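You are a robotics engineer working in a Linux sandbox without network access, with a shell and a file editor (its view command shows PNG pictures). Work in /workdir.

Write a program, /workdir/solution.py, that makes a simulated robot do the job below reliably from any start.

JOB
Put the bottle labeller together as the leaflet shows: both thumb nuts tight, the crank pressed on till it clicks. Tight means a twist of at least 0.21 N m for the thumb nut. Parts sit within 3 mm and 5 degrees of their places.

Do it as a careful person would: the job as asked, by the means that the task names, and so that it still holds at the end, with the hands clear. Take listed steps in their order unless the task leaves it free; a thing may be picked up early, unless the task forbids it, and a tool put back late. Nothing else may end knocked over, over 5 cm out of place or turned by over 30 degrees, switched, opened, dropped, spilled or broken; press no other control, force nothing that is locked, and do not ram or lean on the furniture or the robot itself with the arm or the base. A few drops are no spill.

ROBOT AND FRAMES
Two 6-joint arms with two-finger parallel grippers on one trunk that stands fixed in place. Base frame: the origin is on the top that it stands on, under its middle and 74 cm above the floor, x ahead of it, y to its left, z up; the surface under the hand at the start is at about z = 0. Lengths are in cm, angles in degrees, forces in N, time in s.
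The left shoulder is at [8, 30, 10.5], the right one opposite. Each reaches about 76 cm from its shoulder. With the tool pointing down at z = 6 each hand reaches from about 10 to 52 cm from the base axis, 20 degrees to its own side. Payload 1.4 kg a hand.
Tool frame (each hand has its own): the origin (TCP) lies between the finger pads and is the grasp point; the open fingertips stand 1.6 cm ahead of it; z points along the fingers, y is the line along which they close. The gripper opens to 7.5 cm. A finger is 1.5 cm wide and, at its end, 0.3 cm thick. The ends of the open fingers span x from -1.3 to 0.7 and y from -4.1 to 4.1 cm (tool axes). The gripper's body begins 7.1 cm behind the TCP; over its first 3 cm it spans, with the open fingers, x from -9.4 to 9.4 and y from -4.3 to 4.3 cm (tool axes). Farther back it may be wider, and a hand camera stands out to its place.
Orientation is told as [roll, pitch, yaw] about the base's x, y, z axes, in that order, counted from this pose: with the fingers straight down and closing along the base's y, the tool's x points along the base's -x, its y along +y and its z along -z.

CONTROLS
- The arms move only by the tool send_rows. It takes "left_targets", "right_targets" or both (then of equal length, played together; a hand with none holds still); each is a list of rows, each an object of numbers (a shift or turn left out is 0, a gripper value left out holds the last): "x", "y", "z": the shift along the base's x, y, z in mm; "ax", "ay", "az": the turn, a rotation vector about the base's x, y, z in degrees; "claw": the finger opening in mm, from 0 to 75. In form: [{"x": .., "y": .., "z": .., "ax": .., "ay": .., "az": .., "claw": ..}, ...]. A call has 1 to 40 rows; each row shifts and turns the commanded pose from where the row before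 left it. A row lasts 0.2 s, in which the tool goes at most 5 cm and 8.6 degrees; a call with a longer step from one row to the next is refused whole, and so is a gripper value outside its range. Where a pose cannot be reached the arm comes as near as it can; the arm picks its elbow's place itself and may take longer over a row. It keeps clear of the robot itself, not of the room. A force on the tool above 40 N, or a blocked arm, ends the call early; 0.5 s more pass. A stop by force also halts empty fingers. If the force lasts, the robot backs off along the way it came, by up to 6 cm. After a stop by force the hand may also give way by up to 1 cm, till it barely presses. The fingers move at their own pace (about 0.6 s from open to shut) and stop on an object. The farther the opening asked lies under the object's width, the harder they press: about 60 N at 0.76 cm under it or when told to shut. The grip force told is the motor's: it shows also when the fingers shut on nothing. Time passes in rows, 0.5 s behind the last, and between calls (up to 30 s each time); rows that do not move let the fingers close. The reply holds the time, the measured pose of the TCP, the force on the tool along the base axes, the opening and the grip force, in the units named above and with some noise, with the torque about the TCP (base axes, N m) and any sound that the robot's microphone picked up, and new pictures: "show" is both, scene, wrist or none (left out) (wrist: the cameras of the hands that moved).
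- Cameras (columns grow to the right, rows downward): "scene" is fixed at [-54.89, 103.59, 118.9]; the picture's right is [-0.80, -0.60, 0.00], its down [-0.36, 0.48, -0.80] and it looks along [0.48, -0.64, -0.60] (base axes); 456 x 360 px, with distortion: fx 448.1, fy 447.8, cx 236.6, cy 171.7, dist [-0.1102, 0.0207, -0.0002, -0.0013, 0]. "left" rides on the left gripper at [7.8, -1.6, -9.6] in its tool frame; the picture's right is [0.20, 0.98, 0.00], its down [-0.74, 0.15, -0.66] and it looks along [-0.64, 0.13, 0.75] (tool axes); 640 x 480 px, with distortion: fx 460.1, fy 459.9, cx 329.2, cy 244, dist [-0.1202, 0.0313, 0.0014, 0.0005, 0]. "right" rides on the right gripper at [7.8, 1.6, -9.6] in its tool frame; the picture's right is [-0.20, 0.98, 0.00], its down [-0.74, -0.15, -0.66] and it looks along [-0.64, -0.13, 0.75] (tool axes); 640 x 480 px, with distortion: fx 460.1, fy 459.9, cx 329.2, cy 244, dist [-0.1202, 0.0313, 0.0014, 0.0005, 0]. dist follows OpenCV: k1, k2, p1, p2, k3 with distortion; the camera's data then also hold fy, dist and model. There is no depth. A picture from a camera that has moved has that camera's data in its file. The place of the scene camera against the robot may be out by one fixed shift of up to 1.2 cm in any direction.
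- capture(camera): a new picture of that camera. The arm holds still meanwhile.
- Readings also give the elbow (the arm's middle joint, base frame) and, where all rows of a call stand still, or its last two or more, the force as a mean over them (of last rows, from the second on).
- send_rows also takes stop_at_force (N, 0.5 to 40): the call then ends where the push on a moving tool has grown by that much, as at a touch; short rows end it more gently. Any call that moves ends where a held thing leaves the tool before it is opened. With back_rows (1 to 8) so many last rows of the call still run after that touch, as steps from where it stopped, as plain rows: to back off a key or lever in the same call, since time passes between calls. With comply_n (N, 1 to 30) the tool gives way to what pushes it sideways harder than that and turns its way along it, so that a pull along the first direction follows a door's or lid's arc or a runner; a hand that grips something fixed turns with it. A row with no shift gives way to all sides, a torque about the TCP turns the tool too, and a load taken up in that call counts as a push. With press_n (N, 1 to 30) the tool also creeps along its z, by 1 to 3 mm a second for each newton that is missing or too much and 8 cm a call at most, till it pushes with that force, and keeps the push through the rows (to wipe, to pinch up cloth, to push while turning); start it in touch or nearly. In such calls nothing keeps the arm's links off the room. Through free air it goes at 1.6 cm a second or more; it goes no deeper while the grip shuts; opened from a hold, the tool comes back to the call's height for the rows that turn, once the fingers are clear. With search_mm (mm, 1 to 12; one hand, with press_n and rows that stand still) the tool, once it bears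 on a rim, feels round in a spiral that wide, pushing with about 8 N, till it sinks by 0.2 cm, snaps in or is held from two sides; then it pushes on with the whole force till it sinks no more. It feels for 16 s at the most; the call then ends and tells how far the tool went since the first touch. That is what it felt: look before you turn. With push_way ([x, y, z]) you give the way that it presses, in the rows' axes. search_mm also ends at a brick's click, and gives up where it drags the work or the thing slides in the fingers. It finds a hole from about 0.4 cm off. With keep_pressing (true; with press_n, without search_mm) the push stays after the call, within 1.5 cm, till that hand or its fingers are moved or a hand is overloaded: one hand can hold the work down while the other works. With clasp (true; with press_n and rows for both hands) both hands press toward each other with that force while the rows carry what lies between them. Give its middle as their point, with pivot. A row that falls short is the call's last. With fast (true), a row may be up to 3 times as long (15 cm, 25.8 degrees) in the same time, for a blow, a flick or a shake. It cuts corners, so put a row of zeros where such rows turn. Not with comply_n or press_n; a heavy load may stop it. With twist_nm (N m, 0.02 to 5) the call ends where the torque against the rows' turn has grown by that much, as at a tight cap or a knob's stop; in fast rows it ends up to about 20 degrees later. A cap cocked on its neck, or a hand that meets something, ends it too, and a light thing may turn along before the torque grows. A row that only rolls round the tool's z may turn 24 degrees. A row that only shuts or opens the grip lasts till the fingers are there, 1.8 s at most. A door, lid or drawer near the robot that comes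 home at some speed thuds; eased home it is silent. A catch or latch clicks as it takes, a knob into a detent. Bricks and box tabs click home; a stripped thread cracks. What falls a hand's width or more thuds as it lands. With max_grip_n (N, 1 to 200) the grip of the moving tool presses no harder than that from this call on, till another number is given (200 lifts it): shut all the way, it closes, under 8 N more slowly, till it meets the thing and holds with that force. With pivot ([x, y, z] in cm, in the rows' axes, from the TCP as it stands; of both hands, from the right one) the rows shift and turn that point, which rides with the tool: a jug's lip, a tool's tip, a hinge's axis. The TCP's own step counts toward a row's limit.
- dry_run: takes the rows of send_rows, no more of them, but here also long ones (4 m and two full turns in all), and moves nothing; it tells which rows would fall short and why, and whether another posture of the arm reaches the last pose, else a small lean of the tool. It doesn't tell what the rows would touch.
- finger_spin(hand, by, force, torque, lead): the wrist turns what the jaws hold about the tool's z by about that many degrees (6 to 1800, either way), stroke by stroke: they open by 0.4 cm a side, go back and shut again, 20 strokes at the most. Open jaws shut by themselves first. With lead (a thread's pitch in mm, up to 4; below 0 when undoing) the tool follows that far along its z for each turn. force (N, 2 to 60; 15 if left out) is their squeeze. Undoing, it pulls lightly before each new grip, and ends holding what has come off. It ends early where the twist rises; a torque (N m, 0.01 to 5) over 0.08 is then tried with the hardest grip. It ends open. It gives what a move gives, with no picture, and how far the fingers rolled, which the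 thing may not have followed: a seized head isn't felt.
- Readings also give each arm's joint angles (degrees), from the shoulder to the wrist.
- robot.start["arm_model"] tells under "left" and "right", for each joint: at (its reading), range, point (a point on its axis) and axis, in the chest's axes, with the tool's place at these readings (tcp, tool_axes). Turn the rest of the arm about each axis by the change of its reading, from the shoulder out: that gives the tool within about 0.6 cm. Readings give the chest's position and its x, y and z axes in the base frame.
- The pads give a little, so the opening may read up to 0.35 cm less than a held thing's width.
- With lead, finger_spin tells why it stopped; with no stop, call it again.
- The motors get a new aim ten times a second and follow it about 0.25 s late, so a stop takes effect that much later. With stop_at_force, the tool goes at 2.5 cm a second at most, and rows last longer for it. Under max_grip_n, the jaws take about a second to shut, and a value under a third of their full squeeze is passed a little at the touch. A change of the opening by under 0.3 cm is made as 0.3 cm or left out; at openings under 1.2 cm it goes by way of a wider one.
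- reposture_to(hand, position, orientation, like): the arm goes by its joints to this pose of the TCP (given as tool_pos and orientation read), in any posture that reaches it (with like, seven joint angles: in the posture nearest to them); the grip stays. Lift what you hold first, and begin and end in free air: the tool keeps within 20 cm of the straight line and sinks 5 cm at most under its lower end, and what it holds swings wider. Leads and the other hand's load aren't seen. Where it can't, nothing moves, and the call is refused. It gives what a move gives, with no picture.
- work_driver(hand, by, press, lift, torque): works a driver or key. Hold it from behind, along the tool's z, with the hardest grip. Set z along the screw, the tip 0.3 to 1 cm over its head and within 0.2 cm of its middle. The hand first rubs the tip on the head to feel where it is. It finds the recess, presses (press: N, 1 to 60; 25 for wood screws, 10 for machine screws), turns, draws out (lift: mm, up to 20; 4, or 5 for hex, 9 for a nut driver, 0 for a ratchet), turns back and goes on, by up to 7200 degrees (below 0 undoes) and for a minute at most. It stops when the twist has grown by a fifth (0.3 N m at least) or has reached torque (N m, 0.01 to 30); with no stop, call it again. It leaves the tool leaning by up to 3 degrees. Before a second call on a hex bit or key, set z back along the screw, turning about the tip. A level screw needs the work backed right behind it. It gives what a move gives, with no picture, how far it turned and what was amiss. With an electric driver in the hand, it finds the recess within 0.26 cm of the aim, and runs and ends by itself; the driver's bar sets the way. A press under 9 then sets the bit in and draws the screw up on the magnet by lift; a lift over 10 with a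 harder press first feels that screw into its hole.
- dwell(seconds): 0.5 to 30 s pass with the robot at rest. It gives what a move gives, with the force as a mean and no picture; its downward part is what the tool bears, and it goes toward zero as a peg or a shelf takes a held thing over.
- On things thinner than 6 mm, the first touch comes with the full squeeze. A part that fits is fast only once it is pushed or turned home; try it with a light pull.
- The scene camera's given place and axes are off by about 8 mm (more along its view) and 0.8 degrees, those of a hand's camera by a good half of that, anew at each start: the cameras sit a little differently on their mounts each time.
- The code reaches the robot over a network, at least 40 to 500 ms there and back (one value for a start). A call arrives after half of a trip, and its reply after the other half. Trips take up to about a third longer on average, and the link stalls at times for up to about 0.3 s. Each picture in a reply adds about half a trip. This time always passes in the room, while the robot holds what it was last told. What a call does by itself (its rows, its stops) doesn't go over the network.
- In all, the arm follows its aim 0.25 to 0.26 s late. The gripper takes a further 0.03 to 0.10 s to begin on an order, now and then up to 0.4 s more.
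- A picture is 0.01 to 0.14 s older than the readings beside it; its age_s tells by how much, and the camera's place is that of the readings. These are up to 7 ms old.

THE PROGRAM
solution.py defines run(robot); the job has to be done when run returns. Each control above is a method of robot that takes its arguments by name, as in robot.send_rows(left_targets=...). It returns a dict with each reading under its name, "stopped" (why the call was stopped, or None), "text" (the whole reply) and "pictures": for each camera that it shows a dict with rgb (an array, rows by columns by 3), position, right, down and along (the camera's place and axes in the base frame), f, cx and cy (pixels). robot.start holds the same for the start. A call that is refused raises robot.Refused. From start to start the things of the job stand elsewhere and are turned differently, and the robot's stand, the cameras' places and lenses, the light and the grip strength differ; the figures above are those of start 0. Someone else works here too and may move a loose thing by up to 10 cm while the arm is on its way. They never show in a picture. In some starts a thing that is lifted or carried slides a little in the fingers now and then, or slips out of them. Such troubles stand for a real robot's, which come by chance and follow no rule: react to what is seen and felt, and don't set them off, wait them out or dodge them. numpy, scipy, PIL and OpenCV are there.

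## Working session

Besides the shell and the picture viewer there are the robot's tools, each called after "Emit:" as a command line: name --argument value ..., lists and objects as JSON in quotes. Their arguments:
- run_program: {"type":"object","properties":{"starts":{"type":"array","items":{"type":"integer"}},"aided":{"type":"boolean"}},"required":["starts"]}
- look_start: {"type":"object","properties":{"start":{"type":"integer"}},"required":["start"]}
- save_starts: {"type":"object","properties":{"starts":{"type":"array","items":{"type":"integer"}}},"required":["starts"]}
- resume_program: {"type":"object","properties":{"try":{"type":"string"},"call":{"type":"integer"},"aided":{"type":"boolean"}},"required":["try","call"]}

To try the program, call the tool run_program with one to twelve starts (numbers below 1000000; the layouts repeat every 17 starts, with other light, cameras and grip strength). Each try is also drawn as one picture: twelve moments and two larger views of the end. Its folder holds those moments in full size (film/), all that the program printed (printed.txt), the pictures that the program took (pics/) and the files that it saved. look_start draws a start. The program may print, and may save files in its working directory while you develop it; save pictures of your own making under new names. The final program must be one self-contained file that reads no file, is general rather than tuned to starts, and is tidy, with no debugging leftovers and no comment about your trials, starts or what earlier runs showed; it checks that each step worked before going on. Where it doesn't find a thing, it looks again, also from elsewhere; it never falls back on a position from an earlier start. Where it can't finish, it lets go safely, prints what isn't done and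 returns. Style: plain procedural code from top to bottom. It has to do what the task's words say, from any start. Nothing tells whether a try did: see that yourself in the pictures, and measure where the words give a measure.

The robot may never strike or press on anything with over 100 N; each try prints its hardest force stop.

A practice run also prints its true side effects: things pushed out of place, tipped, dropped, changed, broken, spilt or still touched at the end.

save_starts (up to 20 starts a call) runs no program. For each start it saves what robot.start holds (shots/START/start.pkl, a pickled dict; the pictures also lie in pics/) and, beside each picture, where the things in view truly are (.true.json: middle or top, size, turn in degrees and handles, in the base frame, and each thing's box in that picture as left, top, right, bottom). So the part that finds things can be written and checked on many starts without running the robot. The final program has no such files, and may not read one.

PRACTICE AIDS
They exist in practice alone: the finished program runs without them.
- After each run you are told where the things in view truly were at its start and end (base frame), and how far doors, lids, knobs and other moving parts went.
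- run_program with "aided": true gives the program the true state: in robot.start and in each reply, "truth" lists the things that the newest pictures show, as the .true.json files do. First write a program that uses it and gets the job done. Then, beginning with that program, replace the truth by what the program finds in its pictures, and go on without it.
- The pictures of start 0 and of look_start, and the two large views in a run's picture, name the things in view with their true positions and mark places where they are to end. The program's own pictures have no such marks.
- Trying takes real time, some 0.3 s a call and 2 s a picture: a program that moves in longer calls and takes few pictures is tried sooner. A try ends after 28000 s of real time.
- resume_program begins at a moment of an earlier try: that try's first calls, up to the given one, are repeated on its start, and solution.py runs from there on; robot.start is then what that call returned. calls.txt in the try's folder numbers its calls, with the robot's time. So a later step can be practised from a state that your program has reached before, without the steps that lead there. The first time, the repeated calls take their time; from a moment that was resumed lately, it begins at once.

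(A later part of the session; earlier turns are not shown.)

```bash
cd /workdir && cat src/60_finding.py
```

```text
# ---------------------------------------------------------------- finding things

def open_view(view):
    """The part of the picture that the hand leaves free."""
    if 'open' not in view:
        mask, camera = view['inside'].astype(np.uint8), dict(view, T=ARM[view['hand']]['mount'])
        for piece in [(np.array(p) + (0, view['width'] / 2, 0)) * (1, s, 1) for p in FINGER_PIECES for s in (-1, 1)]:
            cv2.fillConvexPoly(mask, cv2.convexHull(project(camera, piece).astype(np.int32)), 0)
        mask[HEIGHT - 70:] = 0
        view['open'] = cv2.erode(mask, np.ones((9, 9), np.uint8))
    return view['open']


def edge_maps(view, tolerance):
    """For each of eight directions, how clear an edge of that direction lies within the tolerance."""
    key = ('edges', tolerance)
    if key not in view:
        image = cv2.GaussianBlur(shades(view), (0, 0), 1.0)
        gx, gy = (cv2.Sobel(image, cv2.CV_32F, *order) / 8 for order in ((1, 0), (0, 1)))
        a, b = (gx * gx - gy * gy).sum(2), 2 * (gx * gy).sum(2)
        power = np.hypot(a, b) + 1e-9
        clear = power / (power + 0.015 ** 2) * open_view(view)
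        disc = cv2.getStructuringElement(cv2.MORPH_ELLIPSE, (2 * tolerance + 1,) * 2)
        maps = []
        for angle in np.arange(8) * np.pi / 4:
            along = np.maximum((a * np.cos(angle) + b * np.sin(angle)) / power, 0) ** 2
            maps.append(halved(cv2.dilate(cv2.blur((255 * clear * along).astype(np.uint8), (3, 3)), disc)))
        view[key] = np.array(maps)
    return view[key]


def rate_places(name, R, places, views, tolerance):
    """How well the views show a thing's edges, if it is turned by R and has its middle at each of the places."""
    total, count, middle = np.zeros(len(places)), np.zeros(len(places)), places.mean(0)
    for view in views:
        P, tangents = own_edges(view, name, frame(R, middle - R @ middle_of(shape_of(name))))
        few = np.linspace(0, len(P) - 1, min(len(P), 9 * tolerance + 10)).astype(int)
        n = normals(view, P[few], tangents[few])[1]
        direction = np.rint(np.arctan2(n[:, 1], n[:, 0]) * 8 / np.pi).astype(int) % 8
        u, free = project(view, P[few] + (places - middle)[:, None]) / 2, halved(open_view(view))
        at = np.ravel_multi_index((u[..., 1].astype(int), u[..., 0].astype(int)), free.shape, 'clip')
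        fair = colour_map(view, name) & view.get('unknown', 1)
        found = edge_maps(view, tolerance).take(at + direction * free.size) * fair.take(at)
        total += found.mean(1) / 255
        count += free.take(at).mean(1)
    return total / (count + 0.3)


def balance_white(views):
    """Takes the brightest quarter of one camera's pictures for white."""
    samples = [shades(view)[open_view(view) > 0][::20].copy() for view in views]
    bright = np.vstack([s[s[:, 0] > np.percentile(s[:, 0], 75)] for s in samples])
    ARM[views[0]['hand']]['white'] = np.median(bright, 0)


def colour_map(view, name, within=7):
    """Marks the pixels that lie near a patch of the thing's colour."""
    colour = shape_of(name).get('colour')
    if (colour, within) not in view:
        near = np.ones((HEIGHT, WIDTH), np.uint8)
        if colour:
            image = shades(view) - ARM[view['hand']]['white']
            tint, (tolerance, darkest, lightest) = np.array(colour[:2]), colour[2:]
            share = np.clip(image[..., 1:] @ tint / (tint @ tint), 0.55, 1.25)
            near = (norm(image[..., 1:] - share[..., None] * tint, axis=2) < tolerance) & \
                   (image[..., 0] > darkest) & (image[..., 0] < lightest)
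            near = cv2.erode(near.astype(np.uint8), np.ones((3, 3), np.uint8))
        view[colour, within] = halved(cv2.dilate(near, np.ones((2 * within + 1,) * 2, np.uint8)))
    return view[colour, within]


def mark_known(views, name):
    """Marks, in each view, the pixels where no other known thing accounts for an edge."""
    for view in views:
        mask = np.ones((HEIGHT, WIDTH), np.uint8)
        for other, T in THINGS.items():
            for u in outline(view, other, T)[1] if other != name else ():
                cv2.circle(mask, (int(u[0]), int(u[1])), 4, 0, -1)
        if 'leaflet' in THINGS:
            sheet = apply(THINGS['leaflet'], np.insert(grid(0, 32.4, -21, 21, 1.2), 2, 0, axis=1))
            ahead = sheet[(sheet - view['T'][:3, 3]) @ view['T'][:3, 2] > 3]
            if len(ahead):
                cv2.fillConvexPoly(mask, cv2.convexHull(project(view, ahead).astype(np.int32)), 0)
        view['unknown'] = halved(mask)


def grid(x0, x1, y0, y1, step=0.5):
    return np.mgrid[x0:x1 + 0.01:step, y0:y1 + 0.01:step].reshape(2, -1).T


def best_poses(name, options, tolerance, count):
    """The best rated poses, apart from one another, among options of a turn, places for the middle and views."""
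    rated = []
    for R, places, views in options:
        rates = rate_places(name, R, places, views, tolerance)
        for _ in range(2):
            i = rates.argmax()
            rated.append((rates[i], R, places[i]))
            rates[norm(places - places[i], axis=1) < 2] = 0
    chosen = []
    for _, R, place in sorted(rated, key=lambda entry: -entry[0]):
        if len(chosen) < count and sum(norm(place - other) < 2 for _, other in chosen) < 3:
            chosen.append((R, place))
    return [frame(R, place - R @ middle_of(shape_of(name))) for R, place in chosen]


def ground(xy):
    """The height of the table, a board or the deck's plate at these places."""
    height = np.zeros(xy.shape[:-1])
    for name in LANDMARKS:
        if name in THINGS:
            plate, T = SHAPES[name]['box'][0], THINGS[name]
            on = (np.abs((xy - T[:2, 3]) @ T[:2, :2]) < (plate[1], plate[3])).all(-1)
            height[on] = plate[5]
    return height


def upright(up):
    """The least turn that makes this direction point upward."""
    up = unit(np.array(up, float))
    axis = np.cross(up, UP)
    return turn(np.arccos(np.clip(up[2], -1, 1)) * (unit(axis) if norm(axis) > 1e-6 else np.array([1.0, 0, 0])))


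def resting_options(name, ups, spots, views):
    """Each way in which a part may lie, with the places of its middle when it rests at each of the spots."""
    shape, options, xy = shape_of(name), [], spots[:, :2]
    rim, blocks = corners(shape) - middle_of(shape), np.unique(spots // (10, 10, 4), axis=0, return_inverse=True)[1]
    blocks = [blocks.ravel() == i for i in np.unique(blocks)]
    blocks = [(among, views_of(spots[among].mean(0) + 2 * UP, views, 5, 3)) for among in blocks]
    for up in ups:
        sweep = np.ptp(rim, axis=0).max() / 2 * (np.hypot(up[0], up[1]) if is_round(shape) else 1)
        for yaw in np.linspace(0, 2 * np.pi, max(1, int(9 * sweep)), endpoint=False):
            R = about(2, yaw) @ upright(up)
            points = rim @ R.T
            points = points[np.argsort(points[:, 2])[:len(points) // 2]]
            places = np.c_[xy, (ground(xy[:, None] + 0.9 * points[:, :2]) - points[:, 2]).max(1) + spots[:, 2]]
            options += [(R, places[among], near) for among, near in blocks]
    return options


def is_round(shape):
    return 'box' not in shape


def agreement(name, T, views):
    """The share of a part's outline that lies beside its colour; less if its clear edges are those of other things."""
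    coloured, clear, new = [], 1.0, 0.0
    for view in views:
        _, u, n = outline(view, name, T)
        if len(u):
            found = match(view, u, n, 3)[1]
            coloured += list(pixel(colour_map(view, name), u))
            clear, new = clear + found.sum(), new + found @ pixel(view['unknown'], u)
    return np.mean(coloured) * min(1, new / clear / 0.45) if coloured else 0.0


def views_of(point, views, count=5, size=1):
    """Those of the views that show the surroundings of a point best."""
    around = point + size * np.vstack([np.eye(3), -np.eye(3)])
    merits = [pixel(open_view(view), project(view, around)).mean() / norm(point - view['T'][:3, 3])
              * ((point - view['T'][:3, 3]) @ view['T'][:3, 2] > 5) for view in views]
    return [views[i] for i in np.argsort(merits)[::-1][:count] if merits[i] > 0.008]


def refine(name, T, views, spread=(1, 1, 0.5, 0.3, 0.3, 0.3), slack=2.5):
    """Fits a part to the views that show it. Returns its pose and how well it fits; less inside other things."""
    views = views_of(apply(T, middle_of(shape_of(name))), views)
    T, share, count, _ = fit(name, T, views, (12, 8, 5, 3, 2, 2), spread, slack)
    middle = apply(T, middle_of(shape_of(name)))
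    gap = gap_to_things(middle, [name, 'holders', 'deck'], table=False)
    gap = min(gap, middle[2] - (ground(middle[None, :2])[0] or -0.5))
    share *= np.clip(1 + gap / 0.35, 0.2, 1) * count / (count + 15) * min(1, 0.45 * len(views))
    return T, share * agreement(name, T, views)


def refine_about(name, T, views):
    """Fits a part from the pose T and, as long as it fits poorly, from poses round about."""
    best = refine(name, T, views)
    for _ in range(60):
        if best[1] < CLEAR:
            base = best[0] if best[1] > FOUND else T
            start = nudged(base, RANDOM.normal(0, [0.5, 0.5, 0.15, 0.1, 0.1, 0.2]) * RANDOM.uniform(0.2, 1.4),
                           apply(base, middle_of(shape_of(name))))
            best = max(best, refine(name, start, views), key=lambda found: found[1])
    return best


def likely_spots(name, views, xy, lifts):
    """The spots (x, y, lift over the ground) that are free and have edges and the part's colour near them."""
    spots = np.c_[np.tile(xy, (len(lifts), 1)), np.repeat(lifts, len(xy))]
    places = spots + (ground(spots[:, :2]) + 1.2)[:, None] * UP
    likely, shown = np.zeros(len(spots)), np.zeros(len(spots))
    for view in views:
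        if 'busy' not in view:
            view['busy'] = cv2.dilate((edge_maps(view, 5).max(0) > 130).astype(np.uint8), np.ones((23, 23), np.uint8))
        u = project(view, places)
        free = pixel(open_view(view), u) * ((places - view['T'][:3, 3]) @ view['T'][:3, 2] > 5)
        likely += free * pixel(colour_map(view, name, 30) & view['busy'], u)
        shown += free
    free, borne = gap_to_things(places, [name, 'holders', *LANDMARKS]) > 0.3, gap_to_things(places, [name]) < 2.5
    return spots[(likely > 0.55 * shown) & free & borne]


def search(name, views, xy):
    """The pose of a part over the places xy that fits the views best, and how well it fits.

    A part that has fallen may also be on its pin, or on top of other things.
    """
    mark_known(views, name)
    ups, fallen = shape_of(name)['ups'], name in STATE['last seen']
    best = refine(name, THINGS['right board'] @ HELD_ON_BOARD[name], views) if name in HELD_ON_BOARD else (None, 0.0)
    if best[1] > SEEN and not fallen:
        return best
    starts = [shift(z=z) @ seat(name) for z in (0, 0.7, entry_of(name) - 0.3) if fallen]
    for stage, (ways, lifts) in enumerate([(ups[:2], [0]), (ups[2:], [0])] + [(ups, np.arange(1, 9, 0.8))] * fallen):
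        starts += best_poses(name, resting_options(name, ways, likely_spots(name, views, xy, lifts), views), 5, 9)
        best, starts = max([best] + [refine(name, T, views) for T in starts], key=lambda found: found[1]), []
        if best[1] > CLEAR and stage >= fallen:
            break
    return refine_about(name, best[0], views) if best[1] > 0.25 else best


# ---------------------------------------------------------------- calibration

LANDMARKS = {'deck': (26, 44, -30, -4), 'right board': (24, 44, -56, -36), 'left board': (22, 44, 2, 26)}


def sight(name, view, starts, reaches):
    """Fits a landmark in one view. A good fit is kept as a sighting, for the calibration."""
    fits = [fit(name, T, [view], reaches, [2, 2, 2, 0.06, 0.06, 0.06], slack=0.01) for T in starts]
    T, share, count, information = max(fits, key=lambda found: found[1] * found[2] / (found[2] + 40))
    if share < 0.5 or count < 70:
        return None
    pivot = apply(T, middle_of(shape_of(name)))
    spread = inv(information + 1e-3 * np.eye(6))
    eye = view['T'][:3, 3]
    lever = np.eye(6)
    lever[:3, 3:] = np.cross(np.eye(3), pivot - eye).T
    spread = 4 * spread + lever @ np.diag(np.repeat([0.06, 0.003], 3) ** 2) @ lever.T
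    STATE['sightings'] = [s for s in STATE['sightings'] if s['view'] is not view or s['name'] != name]
    STATE['sightings'].append(dict(name=name, view=view, seen=inv(view['T']) @ T, weight=np.linalg.cholesky(inv(spread)).T))
    return T


def calibrate(views):
    """Finds the offsets of the arms, and the places of the landmarks on the table, that fit all sightings."""
    names = sorted({s['name'] for s in STATE['sightings']})
    spread = np.tile(np.repeat([0.03, 0.03, 0.5, 0.02, 0.08, 0.005], 3), 2)

    def misfit(x):
        ARM['left']['fix'], ARM['right']['fix'] = x[:18], x[18:36]
        for name, (px, py, yaw) in zip(names, x[36:].reshape(-1, 3)):
            THINGS[name] = frame(about(2, yaw), (px, py, 0))
        misses = [x[:36] / spread]
        for hand in ARM:
            own = [s for s in STATE['sightings'] if s['view']['hand'] == hand]
            q = np.array([s['view']['q'] for s in own] + [PARKED[hand]])
            tools = true_pose(hand, q)
            misses.append((tools - forward(hand, q)[0])[:, :3, 3].mean(0) / 0.3)
            for s, camera in zip(own, tools @ ARM[hand]['mount']):
                miss = s['weight'] @ change(THINGS[s['name']], camera @ s['seen'], centre(s['name']))
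                misses.append(miss / (1 + miss @ miss / 25) ** 0.35)
        return np.concatenate(misses)

    places = [(*THINGS[name][:2, 3], yaw_of(THINGS[name])) for name in names]
    first = np.r_[ARM['left']['fix'], ARM['right']['fix'], np.ravel(places)]
    misfit(least_squares(misfit, first, x_scale=np.r_[spread, [1, 1, 0.03] * len(names)], max_nfev=8).x)
    for view in views:
        place_view(view)


def find_landmark(name, views):
    """Looks for a landmark in the views of one hand, till three of them agree on it."""
    x0, x1, y0, y1 = LANDMARKS[name]
    expected = centre(name) if name in THINGS else np.array([(x0 + x1) / 2, (y0 + y1) / 2, 0])
    points = np.c_[grid(-12, 12, -12, 12, 3), np.zeros(81)] + expected * (1, 1, 0)
    found = []
    for view in sorted(views, key=lambda v: -pixel(open_view(v), project(v, points)).mean())[:6]:
        height = middle_of(shape_of(name))[2]
        places = np.array([(x, y, height + z) for x, y in grid(x0, x1, y0, y1, 0.8) for z in (-1.2, 0, 1.2)])
        options = [(about(2, yaw), places, [view]) for yaw in np.radians(np.arange(-28, 29, 4))]
        T = sight(name, view, best_poses(name, options, 7, 5), (20, 14, 9, 6, 4, 3, 2))
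        if T is not None:
            found.append(T)
            if sum(norm(T[:3, 3] - other[:3, 3]) < 4 for other in found) >= 3:
                break
    if found:
        typical = min(found, key=lambda T: sum(norm(T[:3, 3] - other[:3, 3]) for other in found))
        THINGS.setdefault(name, typical)
    return bool(found)
```

```bash
cd /workdir && cat src/70_looking.py
```

```text
# ---------------------------------------------------------------- looking around

SIDES = {'left': (13, 54, -9, 33), 'right': (13, 54, -64, -9)}


def viewpoints(hand, points, distances, tries=4000):
    """Free postures in which the hand's camera looks down at one of the points."""
    R = about(2, RANDOM.uniform(-np.pi, np.pi, tries)) @ about(0, RANDOM.uniform(-0.9, 0.9, tries)) \
        @ about(1, RANDOM.uniform(-0.6, 1.0, tries)) @ DOWN
    seen = apply(ARM[hand]['mount'], unit(np.array([0, -0.2, 1])) * RANDOM.uniform(*distances, (tries, 1)))
    T = frame(R, RANDOM.choice(points, tries) - (R @ seen[..., None])[..., 0])
    q, margin = solve(hand, T)
    across = T[:, 1, 3] > 10 if hand == 'right' else T[:, 1, 3] < -18
    high = T[:, 2, 3] > 0.3 * distances[0]
    q = q[(margin > 4) & ((T @ ARM[hand]['mount'])[:, 2, 2] < -0.55) & high & ~across][:500]
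    return q[clearance(hand, q, 7.5) > 1.8] if len(q) else q


def inspect(hand, points, count, distances, name=None):
    """Takes pictures of the points, or of the named thing that they belong to, from several sides."""
    make_room(hand)
    q = viewpoints(hand, points, distances)[:120 if name else None]
    if not len(q):
        raise Trouble('the %s hand finds no place to look from' % hand)
    cameras = [dict(ARM[hand]['view'], T=T) for T in true_pose(hand, q) @ ARM[hand]['mount']]
    rays = np.array([camera['T'][:3, 3] - points for camera in cameras])
    worth = np.array([pixel(open_view(ARM[hand]['view']), project(camera, points)) for camera in cameras])
    worth = worth * np.minimum(distances[0] / norm(rays, axis=2), 1) * (unit(rays)[..., 2] > 0.45)
    if name:
        worth *= [~behind_things(camera, points, name) for camera in cameras]
    rays, chosen, here = unit(rays), [], ARM[hand]['aim']
    for _ in range(count):
        i = np.argmax(worth.mean(1) * (1 - 0.08 * np.abs(q - here).max(1)))
        worth *= np.where(worth[i] > 0, np.clip(0.7 * norm(rays - rays[i], axis=2), 0.05, 0.6), 1)
        chosen.append(q[i])
    views = []
    while chosen:
        travel(hand, chosen.pop(np.abs(np.array(chosen) - ARM[hand]['aim']).max(1).argmin()), 7.5)
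        views.append(look(hand))
    return views


def scan(hand, xy, count):
    return inspect(hand, np.c_[xy, np.full(len(xy), 2.0)], count, (26, 35))


def set_up_camera(hand, views):
    starts = ARM[hand]['told'] @ frame(t=0.8 * (np.array(list(np.ndindex(5, 5, 5))) - 2))
    fits = [fit_mount(views[i % len(views)], start) for i, start in enumerate(starts)]
    best = max(fits, key=lambda found: found[1])[0]
    ARM[hand]['mount'] = max((fit_mount(view, best) for view in views), key=lambda found: found[1])[0]
    for view in views + [ARM[hand]['view']]:
        view.pop('open', None)
        place_view(view)
    balance_white(views)


def find_leaflet(views):
    lean, places = about(1, -np.radians(54.5)), grid(54, 67, -24, 8, 0.8)
    near = views_of(np.array([54, -8, 5.0]), views, 6, 14)
    options = [(about(2, yaw) @ lean, np.c_[places, np.full(len(places), 13.1)], near)
               for yaw in np.radians(np.arange(-16, 17, 2))]
    starts = best_poses('leaflet', options, 7, 4)
    for _ in range(2):
        fits = [fit('leaflet', T, views, (14, 9, 6, 4, 3), [1, 1, 0.1, 0.005, 0.02, 0.05], 3) for T in starts]
        T, share, count, _ = max(fits, key=lambda found: found[1])
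        starts = [T @ shift(y=y) for y in np.arange(-6, 7, 1.2)]
    if share > 0.55 and count > 200:
        THINGS['leaflet'] = shift(-0.6) @ T


def side_of(name):
    """The hand on whose side a part is, or belongs as long as it has not been found."""
    if name in THINGS:
        return 'left' if centre(name)[1] > -4 else 'right'
    return 'left' if 'reel' in name or 'nut' in name else 'right'


def widen_room(name):
    """The wall on the right lies beyond each thing that has been seen clearly."""
    if centre(name)[0] > 30:
        STATE['wall'] = min(STATE['wall'], apply(THINGS[name], corners(shape_of(name)))[:, 1].min() - 1.5)


def survey():
    """Calibrates both arms and finds the deck, the boards, the leaflet and the parts."""
    views = {}
    for hand in ARM:
        travel(hand, PARKED[hand], 7.5)
        ARM[hand]['view'] = look(hand)
    for hand, count in (('right', 14), ('left', 11)):
        x0, x1, y0, y1 = SIDES[hand]
        views[hand] = scan(hand, grid(x0, x1, y0 - 8 * (hand == 'left'), y1 + 8 * (hand == 'right'), 2), count)
        set_up_camera(hand, views[hand])
    for name, hand in (('deck', 'right'), ('right board', 'right'), ('left board', 'left'), ('deck', 'left')):
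        if not find_landmark(name, views[hand]):
            views[hand] += scan(hand, grid(*LANDMARKS[name], 2), 6)
            if not find_landmark(name, views[hand][-6:]):
                raise Trouble('the %s was not found' % name)
        calibrate(views['left'] + views['right'])
    for reaches in ((14, 9, 6, 4, 3, 2), (5, 3, 2, 2)):
        for view in views['left'] + views['right']:
            for name in LANDMARKS:
                sight(name, view, [THINGS[name]], reaches)
        calibrate(views['left'] + views['right'])
    STATE['sightings'].clear()
    THINGS['holders'] = THINGS['right board']
    find_leaflet(views['left'] + views['right'])
    STATE['unseen height'] = 0
    for name in sorted(SEATS, key=lambda part: ('guide' in part, 'crank' in part)):
        hand = side_of(name)
        T, score = search(name, views[hand], grid(*SIDES[hand]))
        if score > shape_of(name).get('least', FOUND):
            THINGS[name] = T
        if score < SURE:
            STATE['doubtful'].append(name)
        note('found', name, score=score, at=centre(name) if name in THINGS else None)
    STATE['wall'] -= 1.5
    for name in THINGS.keys() - STATE['doubtful']:
        widen_room(name)


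def levelled(name, T):
    """The pose set exactly flat, if the part nearly is so and the ground under it is level."""
    shape = shape_of(name)
    under = ground(apply(T, corners(shape))[:, :2])
    up = min((np.array(way) for way in ((0, 0, 1), (0, 0, -1))), key=lambda way: norm(T[:3, :3] @ way - UP))
    if np.ptp(under) > 0 or norm(T[:3, :3] @ up - UP) > 0.12 * 3 / np.ptp(corners(shape), axis=0).max() + 0.05:
        return T
    return nudged(T, np.r_[0, 0, 0, turn_of(upright(T[:3, :3] @ up))], apply(T, middle_of(shape)))


def turned_to_bore(name, T, views):
    """The spool's pose, turned about its axis so that its square bore fits the views."""
    turns, clear = frame(about(2, np.radians(np.arange(-45, 45, 3)))), np.zeros(30)
    for view in views if name == 'winding spool' else ():
        own = fit(name, T, [view], (4, 2), [0.1] * 3 + [0.002] * 3, 0.01)[0]
        for i, pose in enumerate(own @ turns):
            P, u, n = outline(view, name, pose)
            inner = norm(apply(inv(pose), P)[:, :2], axis=1) < 1
            if inner.any():
                off, weight = match(view, u[inner], n[inner], 4)
                clear[i] += weight @ np.exp(-0.5 * (off / 1.2) ** 2)
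    note('bore', name, clear=clear) if clear.any() else None
    return T @ turns[(clear + np.roll(clear, 1) + np.roll(clear, -1)).argmax()] if clear.any() else T


def move_landmark(name, T):
    """Puts a landmark at T, together with what it carries."""
    plate, before = SHAPES[name]['box'][0], THINGS[name]
    for other in THINGS:
        x, y, _ = apply(inv(before), centre(other))
        if other == name or other not in LANDMARKS and abs(x) < plate[1] and abs(y) < plate[3]:
            THINGS[other] = T @ inv(before) @ THINGS[other]


def follow(name, views):
    """Updates the place of a landmark. Returns False if the views show that it is no longer there."""
    T, share, count, _ = fit(name, THINGS[name], views, (14, 9, 6, 4, 3, 2), [0.3, 0.3, 0.1, 1e-4, 1e-4, 0.015])
    note('follow', name, share=share, count=count, moved=change(THINGS[name], T, centre(name))) if count > 150 else None
    if count > 150 and share > 0.4 and (name == 'deck' or norm(T[:3, 3] - THINGS[name][:3, 3]) > 0.5):
        move_landmark(name, T)
    return count < 150 or share > 0.4


def find_again(name):
    """Looks for a landmark that has been moved."""
    x, y, z = centre(name)
    views = scan('left' if y > 0 else 'right', grid(x - 16, x + 16, y - 18, y + 18, 3), 7)
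    xy, views = grid(x - 12, x + 12, y - 12, y + 12, 0.7), views_of(centre(name), views, 5, 10)
    options = [(about(2, yaw) @ THINGS[name][:3, :3], np.c_[xy, np.full(len(xy), z)], views)
               for yaw in np.radians(np.arange(-45, 46, 3))]
    fits = [fit(name, T, views, (14, 9, 6, 4, 3, 2), [1, 1, 0.05, 1e-4, 1e-4, 0.05])
            for T in [THINGS[name]] + best_poses(name, options, 7, 5)]
    T, share, _, _ = max(fits, key=lambda found: found[1])
    note('again', name, share=share, moved=change(THINGS[name], T, centre(name)))
    if share < 0.35:
        raise Trouble('the %s was not found again' % name)
    move_landmark(name, T)


def update_parts(views, xy):
    """Finds anew those of the parts over the places xy that the views do not show where they were."""
    for name in SEATS:
        if name in THINGS and norm(xy - centre(name)[:2], axis=1).min() < 1 and not is_on_pin(name, THINGS[name]):
            mark_known(views, name)
            if refine(name, THINGS[name], views)[1] < FOUND:
                T, score = search(name, views, xy[norm(xy - centre(name)[:2], axis=1) < 12])
                note('update', name, score=score, at=None if T is None else T[:3, 3])
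                if score > SURE:
                    THINGS[name] = T


def look_for(name, hand):
    """Searches round where a part was last seen, and then all over the table."""
    areas = [(side, grid(6, *SIDES[side][1:]), 11) for side in sorted(SIDES, key=lambda side: side != hand)]
    if name in STATE['last seen']:
        x, y, _ = STATE['last seen'][name]
        areas.insert(0, (hand, grid(max(x - 13, 6), min(x + 13, 58), max(y - 13, -68), min(y + 13, 38)), 7))
    T, score = None, 0.0
    for side, xy, count in areas:
        if score < SURE:
            views = scan(side, xy[::13], count)
            update_parts(views, xy)
            T, score = max((T, score), search(name, views, xy), key=lambda found: found[1])
            note('search', name, score=score, at=None if T is None else T[:3, 3])
    if score < shape_of(name).get('least', FOUND):
        raise Trouble('the %s was not found' % name)
    THINGS[name] = T


def deck_in(view):
    """The deck's pose as it shows in one view, which tells little about depth; the share and number of edges found."""
    return fit('deck', THINGS['deck'], [view], (14, 9, 6, 4, 3, 2), [0.3, 0.3, 0.04, 0.004, 0.004, 0.004], 0.01,
               view['T'][:3, :3])[:3]


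def aligned(view):
    """The view with its camera put right by the deck, if enough of that shows."""
    T, share, count = deck_in(view)
    mend = THINGS['deck'] @ inv(T) if share > 0.35 and count > 80 else np.eye(4)
    return dict(view, T=mend @ view['T'], tool=mend @ view['tool'])


def refine_on_pin(name, T, views):
    """Fits a part, which is near the pose T, as one that can only slide along its pin and move within its play."""
    R, middle = (inv(seat(name)) @ T)[:3, :3], middle_of(shape_of(name)) * UP
    R, views = upright(R[:, 2] * np.sign(R[2, 2])) @ R, [aligned(view) for view in views]
    starts = [seat(name) @ play @ frame(R, middle - R @ middle + height * UP)
              for height in (0, 0.4, 0.8, max(1.2, off_seat(name, T)[1])) for play in PLAY.get(name, [np.eye(4)])]
    return max((refine(name, start, views, (0.03, 0.03, 0.1, 0.005, 0.005, 0.1), 1.5) for start in starts),
               key=lambda found: found[1])


def locate(name, hand):
    """Looks closely at a part, and searches for it if it is not where it was."""
    for _ in range(3):
        if name not in THINGS:
            look_for(name, hand)
            hand = side_of(name)
        views = inspect(hand, apply(THINGS[name], corners(shape_of(name))), 3, (16, 24), name)
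        moved = [landmark for landmark in LANDMARKS if not follow(landmark, views)]
        for landmark in moved:
            find_again(landmark)
        mark_known(views, name)
        T, score = refine_about(name, THINGS[name], views)
        T = levelled(name, T)
        if off_seat(name, THINGS[name])[0] < 1.5:
            pinned, pinned_score = refine_on_pin(name, THINGS[name], views)
            note('pinned', name, free=score, score=pinned_score, off=np.array(off_seat(name, T)))
            if pinned_score > 0.75 * score:
                T, score = pinned, pinned_score
        note('locate', name, score=score, moved=change(THINGS[name], T, centre(name)), view=views[0], items=[(name, T)])
        if score > SEEN:
            THINGS[name] = turned_to_bore(name, T, views)
            if score > SURE and name not in STATE['last seen']:
                widen_room(name)
            return
        if not moved:
            STATE['last seen'][name] = centre(name)
            del THINGS[name]
    raise Trouble('the %s could not be seen clearly' % name)
```

```bash
cd /workdir && cat src/80_planning.py
```

```text
# ---------------------------------------------------------------- grasps
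# A grip is a frame of the tool in the part's frame: the fingers close across a point of the part,
# leaning about their closing line. A part's symmetries give further grasps with the same grip.

PADS = (((0, 0, 0.8), 0), ((0.2, 0, 1.2), 1.2))
TIPS = (((0.45, 0, 1.38), 2.5), ((-0.25, 0, 1.25), 2.5))
BRIM = (((0.1, 0, 1.8), 2.5),)


def grips(point, width, tilts, yaws=(0,), rolls=(0,), pads=PADS, cost=0.0):
    found = []
    for pad, extra in pads:
        for roll, yaw, tilt in np.radians([(roll, yaw, tilt) for roll in rolls for yaw in yaws for tilt in tilts]):
            pose = frame(about(0, roll) @ about(2, yaw) @ about(1, tilt) @ DOWN, point) @ shift(*-np.array(pad))
            found.append(dict(pose=pose, width=width, open=min(7.5, width + (1.2 if extra else 1.8)),
                              cost=cost + extra + 1.2 * abs(tilt)))
    return found


def symmetries(count, height=None):
    """Turns about a part's axis, also with the part upside down if a height is given."""
    turns = frame(about(2, np.arange(count) * 2 * np.pi / count))
    return turns if height is None else np.vstack([turns, turns @ frame(about(1, np.pi), (0, 0, height))])


def roller(width):
    """Grips for a roller: near its end, and, to fetch it out of a corner, in its middle or by both ends."""
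    return grips((0, 0, 4.0), width, STEEP) + grips((0, 0, 2.5), width, (90, -75, 75), pads=PADS + TIPS[:1], cost=1.0) \
        + grips((0, 0, 2.5), 5.0, (0,), rolls=(90,), pads=PADS + TIPS[:1], cost=2.0)


def rim_grips(radius, height, width):
    """Grips on the rim of a disc that lies on its head. If it lies flat they come askew, and tip it as they close."""
    found = []
    for yaw, spin in product((0, 180), symmetries(24)):
        square, *askew = grips((0, 0.8 - radius, height), width, (0,), (yaw,), (90, 110, 118), PADS[1:], -7)
        found += [dict(grip, pose=spin @ grip['pose'], held=spin @ square['pose']) for grip in [square] + askew]
    return found


def settling(*pairs):
    """Ways to set a part down: how far it leans when it is let go, and when it has settled."""
    return [leaning(*pair) for pair in pairs]


SLIGHT, STEEP = (0, -12, 12, -24, 24, -36, 36), (0, -15, 15, -30, 30, -42, 42, -52, 52, -62, 62, -75, 75, -90, 90)
OVER = (180, -160, 160, -145, 145, -138, 138)
FLAT, ROLLING, TIPPED = settling((0, 0)), settling((0, 0), (90, 90)), settling((0, 0), (22, 0), (35, 0))
HANDLING = {
    'reel plate': dict(grips=grips((0, 0, 1.55), 3.7, SLIGHT), same=symmetries(24), force=40, rests=TIPPED,
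                       rim=rim_grips(5, 0.2, 0.4)),
    'label reel': dict(grips=grips((0, 0, 3.4), 5.8, STEEP) + grips((0, 2.3, 2.25), 4.5, (0,), rolls=(-90,), cost=3.0),
                       same=symmetries(24, 4.5), force=20, rests=ROLLING),
    'reel cover': dict(grips=grips((0, 0, 1.95), 2.58, SLIGHT), same=symmetries(24), force=40, rests=TIPPED,
                       rim=rim_grips(4, 0.75, 0.3)),
    'thumb nut': dict(grips=grips((0, 0, 1.05), 2.96, (-6,) + STEEP) + grips((0, 0, 0.96), 2.96, OVER, pads=TIPS)
                      + grips((0, 0.7, 0.7), 1.4, (0,), rolls=(-90,), cost=2.0), same=symmetries(24), force=40,
                      rests=settling((0, 0), (22, 0), (90, 90), (97, 90), (180, 180))),
    'guide roller': dict(grips=roller(2.2), same=symmetries(24, 5), force=50, rests=ROLLING),
    'press roller': dict(grips=roller(3.2), same=symmetries(24, 5), force=50, rests=ROLLING),
    'bridge bar': dict(grips=grips((0, 0, 0.5), 2.6, SLIGHT, (90,))
                       + [grip for y in (1.5, 3, 4.5) for grip in grips((0, y, 0.5), 2.6, (0, -20, 20), (90,), cost=5 + y)]
                       + [grip for y in (0, -3, 3) for grip in grips((0.7, y, 0.4), 0.8, (90, 70, 110), rolls=(90,), cost=3.0)],
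                       same=symmetries(2, 0.8), force=60, twist=0.03, rests=settling((0, 0), (63, 0))),
    'peel plate': dict(grips=grips((0, 0, 4.6), 0.5, SLIGHT) + grips((0, 0, 4.6), 4.0, STEEP, (90,), cost=1.0)
                       + grips((0, 0.1, 4.6), 4.0, STEEP, (90, -90), pads=TIPS)
                       + grips((0, 0.1, 2.8), 4.0, STEEP[-4:], (90, -90), pads=TIPS, cost=1.0)
                       + [grip for x in (0, 1.2) for grip in grips((x, 0.1, 2.8), 5.6, (0, -15, 15), rolls=(-90,), pads=TIPS, cost=3.0)],
                       same=symmetries(2, 5.6), force=50, twist=0.04, hop=0.11, rests=[[(0, 1, 0)] * 2] + FLAT),
    'winding spool': dict(grips=grips((0, 0, 5.25), 5.2, STEEP[:11], range(0, 90, 15))
                          + grips((0, 0, 2.7), 3.5, (90,), range(0, 90, 15), cost=2.0),
                          same=symmetries(4, 5.4), force=60, twist=0.2, rests=ROLLING),
    'crank': dict(grips=grips((0, 0, 1.3), 2.4, SLIGHT, (0, 180)) + grips((4, 0, 3.3), 1.52, STEEP, (90, -90))
                  + grips((0, 0, 0.95), 1.9, STEEP[:9], (0, 180), (90, -90), PADS + BRIM),
                  same=symmetries(1), force=60, rests=[[up] * 2 for up in SHAPES['crank']['ups'][:3]]),
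}
RELAY_COST, PINCH_COST = 5.0, 6.0


def handling(name):
    return HANDLING[name.rstrip(' 12')]


def way_out(tool):
    """The steepest way that lies in the plane of the fingers."""
    closing = tool[..., :3, 1]
    return unit(UP - closing * closing[..., 2:])


def canonical(name, T):
    """The same pose, with a round part turned about its axis so that its y axis lies level."""
    if len(handling(name)['same']) < 24 or T[2, 2] ** 2 > 0.9999:
        return T
    return T @ frame(about(2, np.arctan2(T[2, 1], T[2, 0])))


def view_cost(name, eyes):
    """How badly the place where a part enters shows from these eyes: too flat, too steep or behind something."""
    mouth = apply(seat(name), entry_of(name) * UP)
    rays = unit(eyes - mouth)
    slope = np.degrees(np.arcsin(rays[:, 2]))
    gaps = gap_to_things(mouth + np.arange(2, 9)[:, None, None] * rays, [name]).min(0)
    return np.maximum(35 - slope, 0) / 12 + np.maximum(slope - 62, 0) / 12 + np.clip(1.2 - gaps, 0, 1.5)


def rate_grasps(name, T, seated=False, least=0.03, **instead):
    """For each hand and grip, the cost of the best grasp of a part that lies at T, and the tool's pose for it.

    The hand keeps the least gap to all things; under zero it may brush them, at a price.
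    """
    how, known, rated = dict(handling(name), **instead), THINGS.get(name), []
    heights = (0, 1.5, entry_of(name) + HOVER if seated else 3.5)
    swivels = seated and name == 'crank'
    THINGS[name], same = T, symmetries(24) if swivels else how['same']
    tools = canonical(name, T) @ same @ np.reshape([grip['pose'] for grip in how['grips']], (-1, 1, 4, 4))
    sizes = [(grip['open'], grip['width']) for grip in how['grips']]
    for hand in ARM:
        poses = frame(t=np.array(heights)[:, None, None, None] * way_out(tools)) @ tools
        q, margin = solve(hand, poses)
        across = tools[..., 1, 3] > 8 if hand == 'right' else tools[..., 1, 3] < -16
        even = (np.abs(tools[..., 2, 1]) < 0.55) | ('rim' in how)
        fair = (margin.min(0) > 3) & (tools[..., 2, 2] < -0.3) & even & ~across
        costs = np.where(fair, 6 / np.maximum(margin.min(0), 3) + 2 * np.abs(tools[..., 2, 1]), np.inf)
        costs += 0.5 * swivels * np.abs(yaw_of(same))
        if seated:
            costs[fair] += view_cost(name, (poses[-1] @ ARM[hand]['mount'])[fair][:, :3, 3])
        for shunned in STATE['shunned']:
            alike = (tools[..., :3, :3] * shunned[:3, :3]).sum((-1, -2)) > 2.85
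            costs += 2.0 * (alike & (norm((tools - shunned)[..., :2, 3], axis=-1) < 4))
        for level in q:
            for size in set(sizes):
                among = np.isfinite(costs) & np.array([other == size for other in sizes])[:, None]
                if among.any():
                    gaps = np.minimum(clearance(hand, level[among], size[0], [name] * swivels),
                                      clearance(hand, level[among], size[1], [name]))
                    price = 0.4 / (np.clip(gaps, 0, 0.8) + 0.1) - 0.44 + 60 * np.maximum(0.03 - gaps, 0)
                    costs[among] += np.where(gaps > least, price, np.inf)
        rated += [dict(hand=hand, grip=grip, cost=row.min(), tool=choices[row.argmin()])
                  for grip, row, choices in zip(how['grips'], costs, tools)]
    THINGS[name] = known
    if known is None:
        del THINGS[name]
    return rated


def costs_of(grasps):
    return np.array([grasp['cost'] for grasp in grasps])


def pinched(Q, margin):
    """Of points in the tool's frame, those that the pads, grown by the margin, would meet first from either side."""
    back = np.interp(-Q[:, 2], [-1.6, 1.3, 3.1], [-0.3, -3.0, -4.7])
    Q = Q[(Q[:, 2] < 1.6 + margin) & (Q[:, 0] < 0.68 + margin) & (Q[:, 0] > back - margin)]
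    return [Q[side * Q[:, 1] > (side * Q[:, 1]).max() - 0.05] for side in (-1, 1)] if len(Q) else None


def pinches(name, T):
    """Grips that just hold a part as it lies at T, by any two opposite spots, to fetch it out from where it is."""
    shape, T, found = shape_of(name), canonical(name, T), []
    skin = np.vstack([edges(shape, UP)[:, :3]] + [circle(x, y, r, z, 0.25)[:, :3] for x, y, r, z0, z1
                                                 in shape.get('cyl', []) for z in np.arange(z0, z1, 0.3)])
    longest = T[:2, np.argmax(np.ptp(skin, axis=0) * norm(T[:2, :3], axis=0))]
    for _ in range(6000):
        yaw, tilt = np.arctan2(*longest[::-1]) + RANDOM.integers(12) * np.pi / 6, RANDOM.uniform(-1, 1)
        point = apply(T, RANDOM.uniform(skin.min(0), skin.max(0)))
        pose = inv(T) @ frame(about(2, yaw) @ about(1, tilt) @ DOWN, point) @ shift(-0.1, 0, -1.4)
        Q = apply(inv(pose), skin)
        sides, wider = pinched(Q, -0.12), pinched(Q, 0.3)
        if sides:
            low, high = sides[0][:, 1].min(), sides[1][:, 1].max()
            askew = norm((sides[0][:, None] - sides[1])[..., ::2], axis=2).min() / (high - low + 0.01)
            if 0.4 < high - low < 6.2 and askew < 0.3 and np.ptp(np.vstack(wider)[:, 1]) < high - low + 0.15:
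                lever = norm((apply(T @ pose, np.vstack(sides).mean(0)) - apply(T, middle_of(shape)))[:2])
                width = round(5 * (high - low)) / 5
                found.append(dict(pose=pose @ shift(y=(low + high) / 2), width=width, open=width + 1.2,
                                  cost=abs(tilt) + 3 * askew + 0.7 * lever + max(np.vstack(sides)[:, 2].mean(), 0)))
    return found


def free_spots(name, count=2):
    """Level, free places on the table between the arms, where a part can be set down."""
    xy, shape = grid(16, 30, -30, 6, 1), shape_of(name)
    reach = norm(corners(shape)[:, :2] - middle_of(shape)[:2], axis=1).max() + 0.8
    level = np.ptp(ground(xy[:, None] + reach * circle(0, 0, 1, 0, 0.4)[:, :2]), axis=1) == 0
    room = gap_to_things(np.c_[xy, np.full(len(xy), 6.0)], skip=[name]) + np.minimum(
        gap_to_things(np.c_[xy, np.full(len(xy), 2.0)], skip=[name], table=False) - reach, 4)
    merit, spots = np.where(level, room - 0.25 * norm(xy - (20, -8), axis=1), -99), []
    for _ in range(count):
        best = xy[merit.argmax()]
        merit[norm(xy - best, axis=1) < 7] = -99
        spots.append(np.r_[best, ground(best[None])])
    return spots


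def resting_at(name, R, spot):
    rim = corners(shape_of(name)) @ R.T
    return frame(R, spot - np.r_[(R @ middle_of(shape_of(name)))[:2], rim[:, 2].min()])


def nut_stroke(name):
    """The right tool's poses on a seated nut along the longest turn that the arm can make, and where to come in."""
    grip = handling(name)['grips'][0]
    tools = seat(name) @ frame(about(2, -np.radians(np.arange(0, 720, 6)))) @ grip['pose']
    q, margin = solve('right', frame(t=np.outer((0, 1.2, 4), UP))[:, None] @ tools)
    gaps = clearance('right', q[0], grip['open'], [name, 'deck', 'reel cover', 'bridge bar'])
    run = max(np.split(np.arange(120), np.flatnonzero((margin[:2].min(0) < 3.5) | (gaps < 0.3))), key=len)[1:]
    if len(run) < 12:
        raise Trouble('the right hand has no room to turn the %s' % name)
    return tools[run], np.argmax(np.minimum(margin[2, run[:-8]], 9) - 0.02 * np.arange(len(run) - 8))


def relays(name, rests):
    """For each way to set the part down on the table, the grasps that leave it and those that take it again."""
    found = []
    for spot in free_spots(name):
        for ups in rests:
            turns = 1 if is_round(shape_of(name)) and abs(ups[0][2]) == 1 else 12
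            for R in about(2, np.arange(turns) * np.pi / 6):
                rated = [rate_grasps(name, resting_at(name, R @ upright(up), spot)) for up in dict.fromkeys(ups)]
                found.append((rated[0], rated[-1]))
    return found


def plan(name):
    """The next move of a part: the grasp where it lies, the grasp where it goes, and whether that is its seat.

    A part that lies awkwardly is only pinched, and there is no telling yet where it goes.
    """
    rim = apply(THINGS[name], corners(shape_of(name)))
    lift = shift(z=np.clip(np.min(ground(rim[:, :2])) - rim[:, 2].min(), 0, 0.5))
    here = rate_grasps(name, lift @ THINGS[name], least=-0.15)
    there = rate_grasps(name, seat(name), seated=True)
    if 'nut' in name:
        stroke, way_in = nut_stroke(name)
        for grasp in there:
            square = grasp['grip'] is handling(name)['grips'][0] and grasp['hand'] == 'right'
            grasp.update(cost=0 if square else np.inf, tool=stroke[way_in])
    own = np.array([grasp['grip']['cost'] for grasp in here])
    to_go, targets, stops, rests = own + costs_of(there), np.array(there), [], handling(name)['rests']
    for enough, ways in ((RELAY_COST + 2, rests[:1]), (2 * RELAY_COST + 4, rests[1:])):
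        if (costs_of(here) + to_go).min() > enough and costs_of(here).min() < np.inf:
            stops += relays(name, ways)
            for leave, take in stops * 4:
                by_stop = own + costs_of(leave) + RELAY_COST + (costs_of(take) + to_go).min()
                targets, to_go = np.where(by_stop < to_go, leave, targets), np.minimum(by_stop, to_go)
    best = np.argmin(costs_of(here) + to_go)
    source, target = dict(here[best], cost=here[best]['cost'] if to_go[best] < np.inf else np.inf), targets[best]
    if source['cost'] > PINCH_COST:
        choice = pinches(name, THINGS[name]) + handling(name).get('rim', [])
        for grasp in here + rate_grasps(name, lift @ THINGS[name], least=-0.15, grips=choice, same=symmetries(1)):
            if grasp['cost'] + grasp['grip']['cost'] + PINCH_COST < source['cost']:
                source, target = dict(grasp, cost=grasp['cost'] + grasp['grip']['cost'] + PINCH_COST), None
    if np.isinf(source['cost']):
        raise Trouble('no grasp was found for the %s' % name)
    return dict(source, tool=inv(lift) @ source['tool']), target, target is there[best]
```

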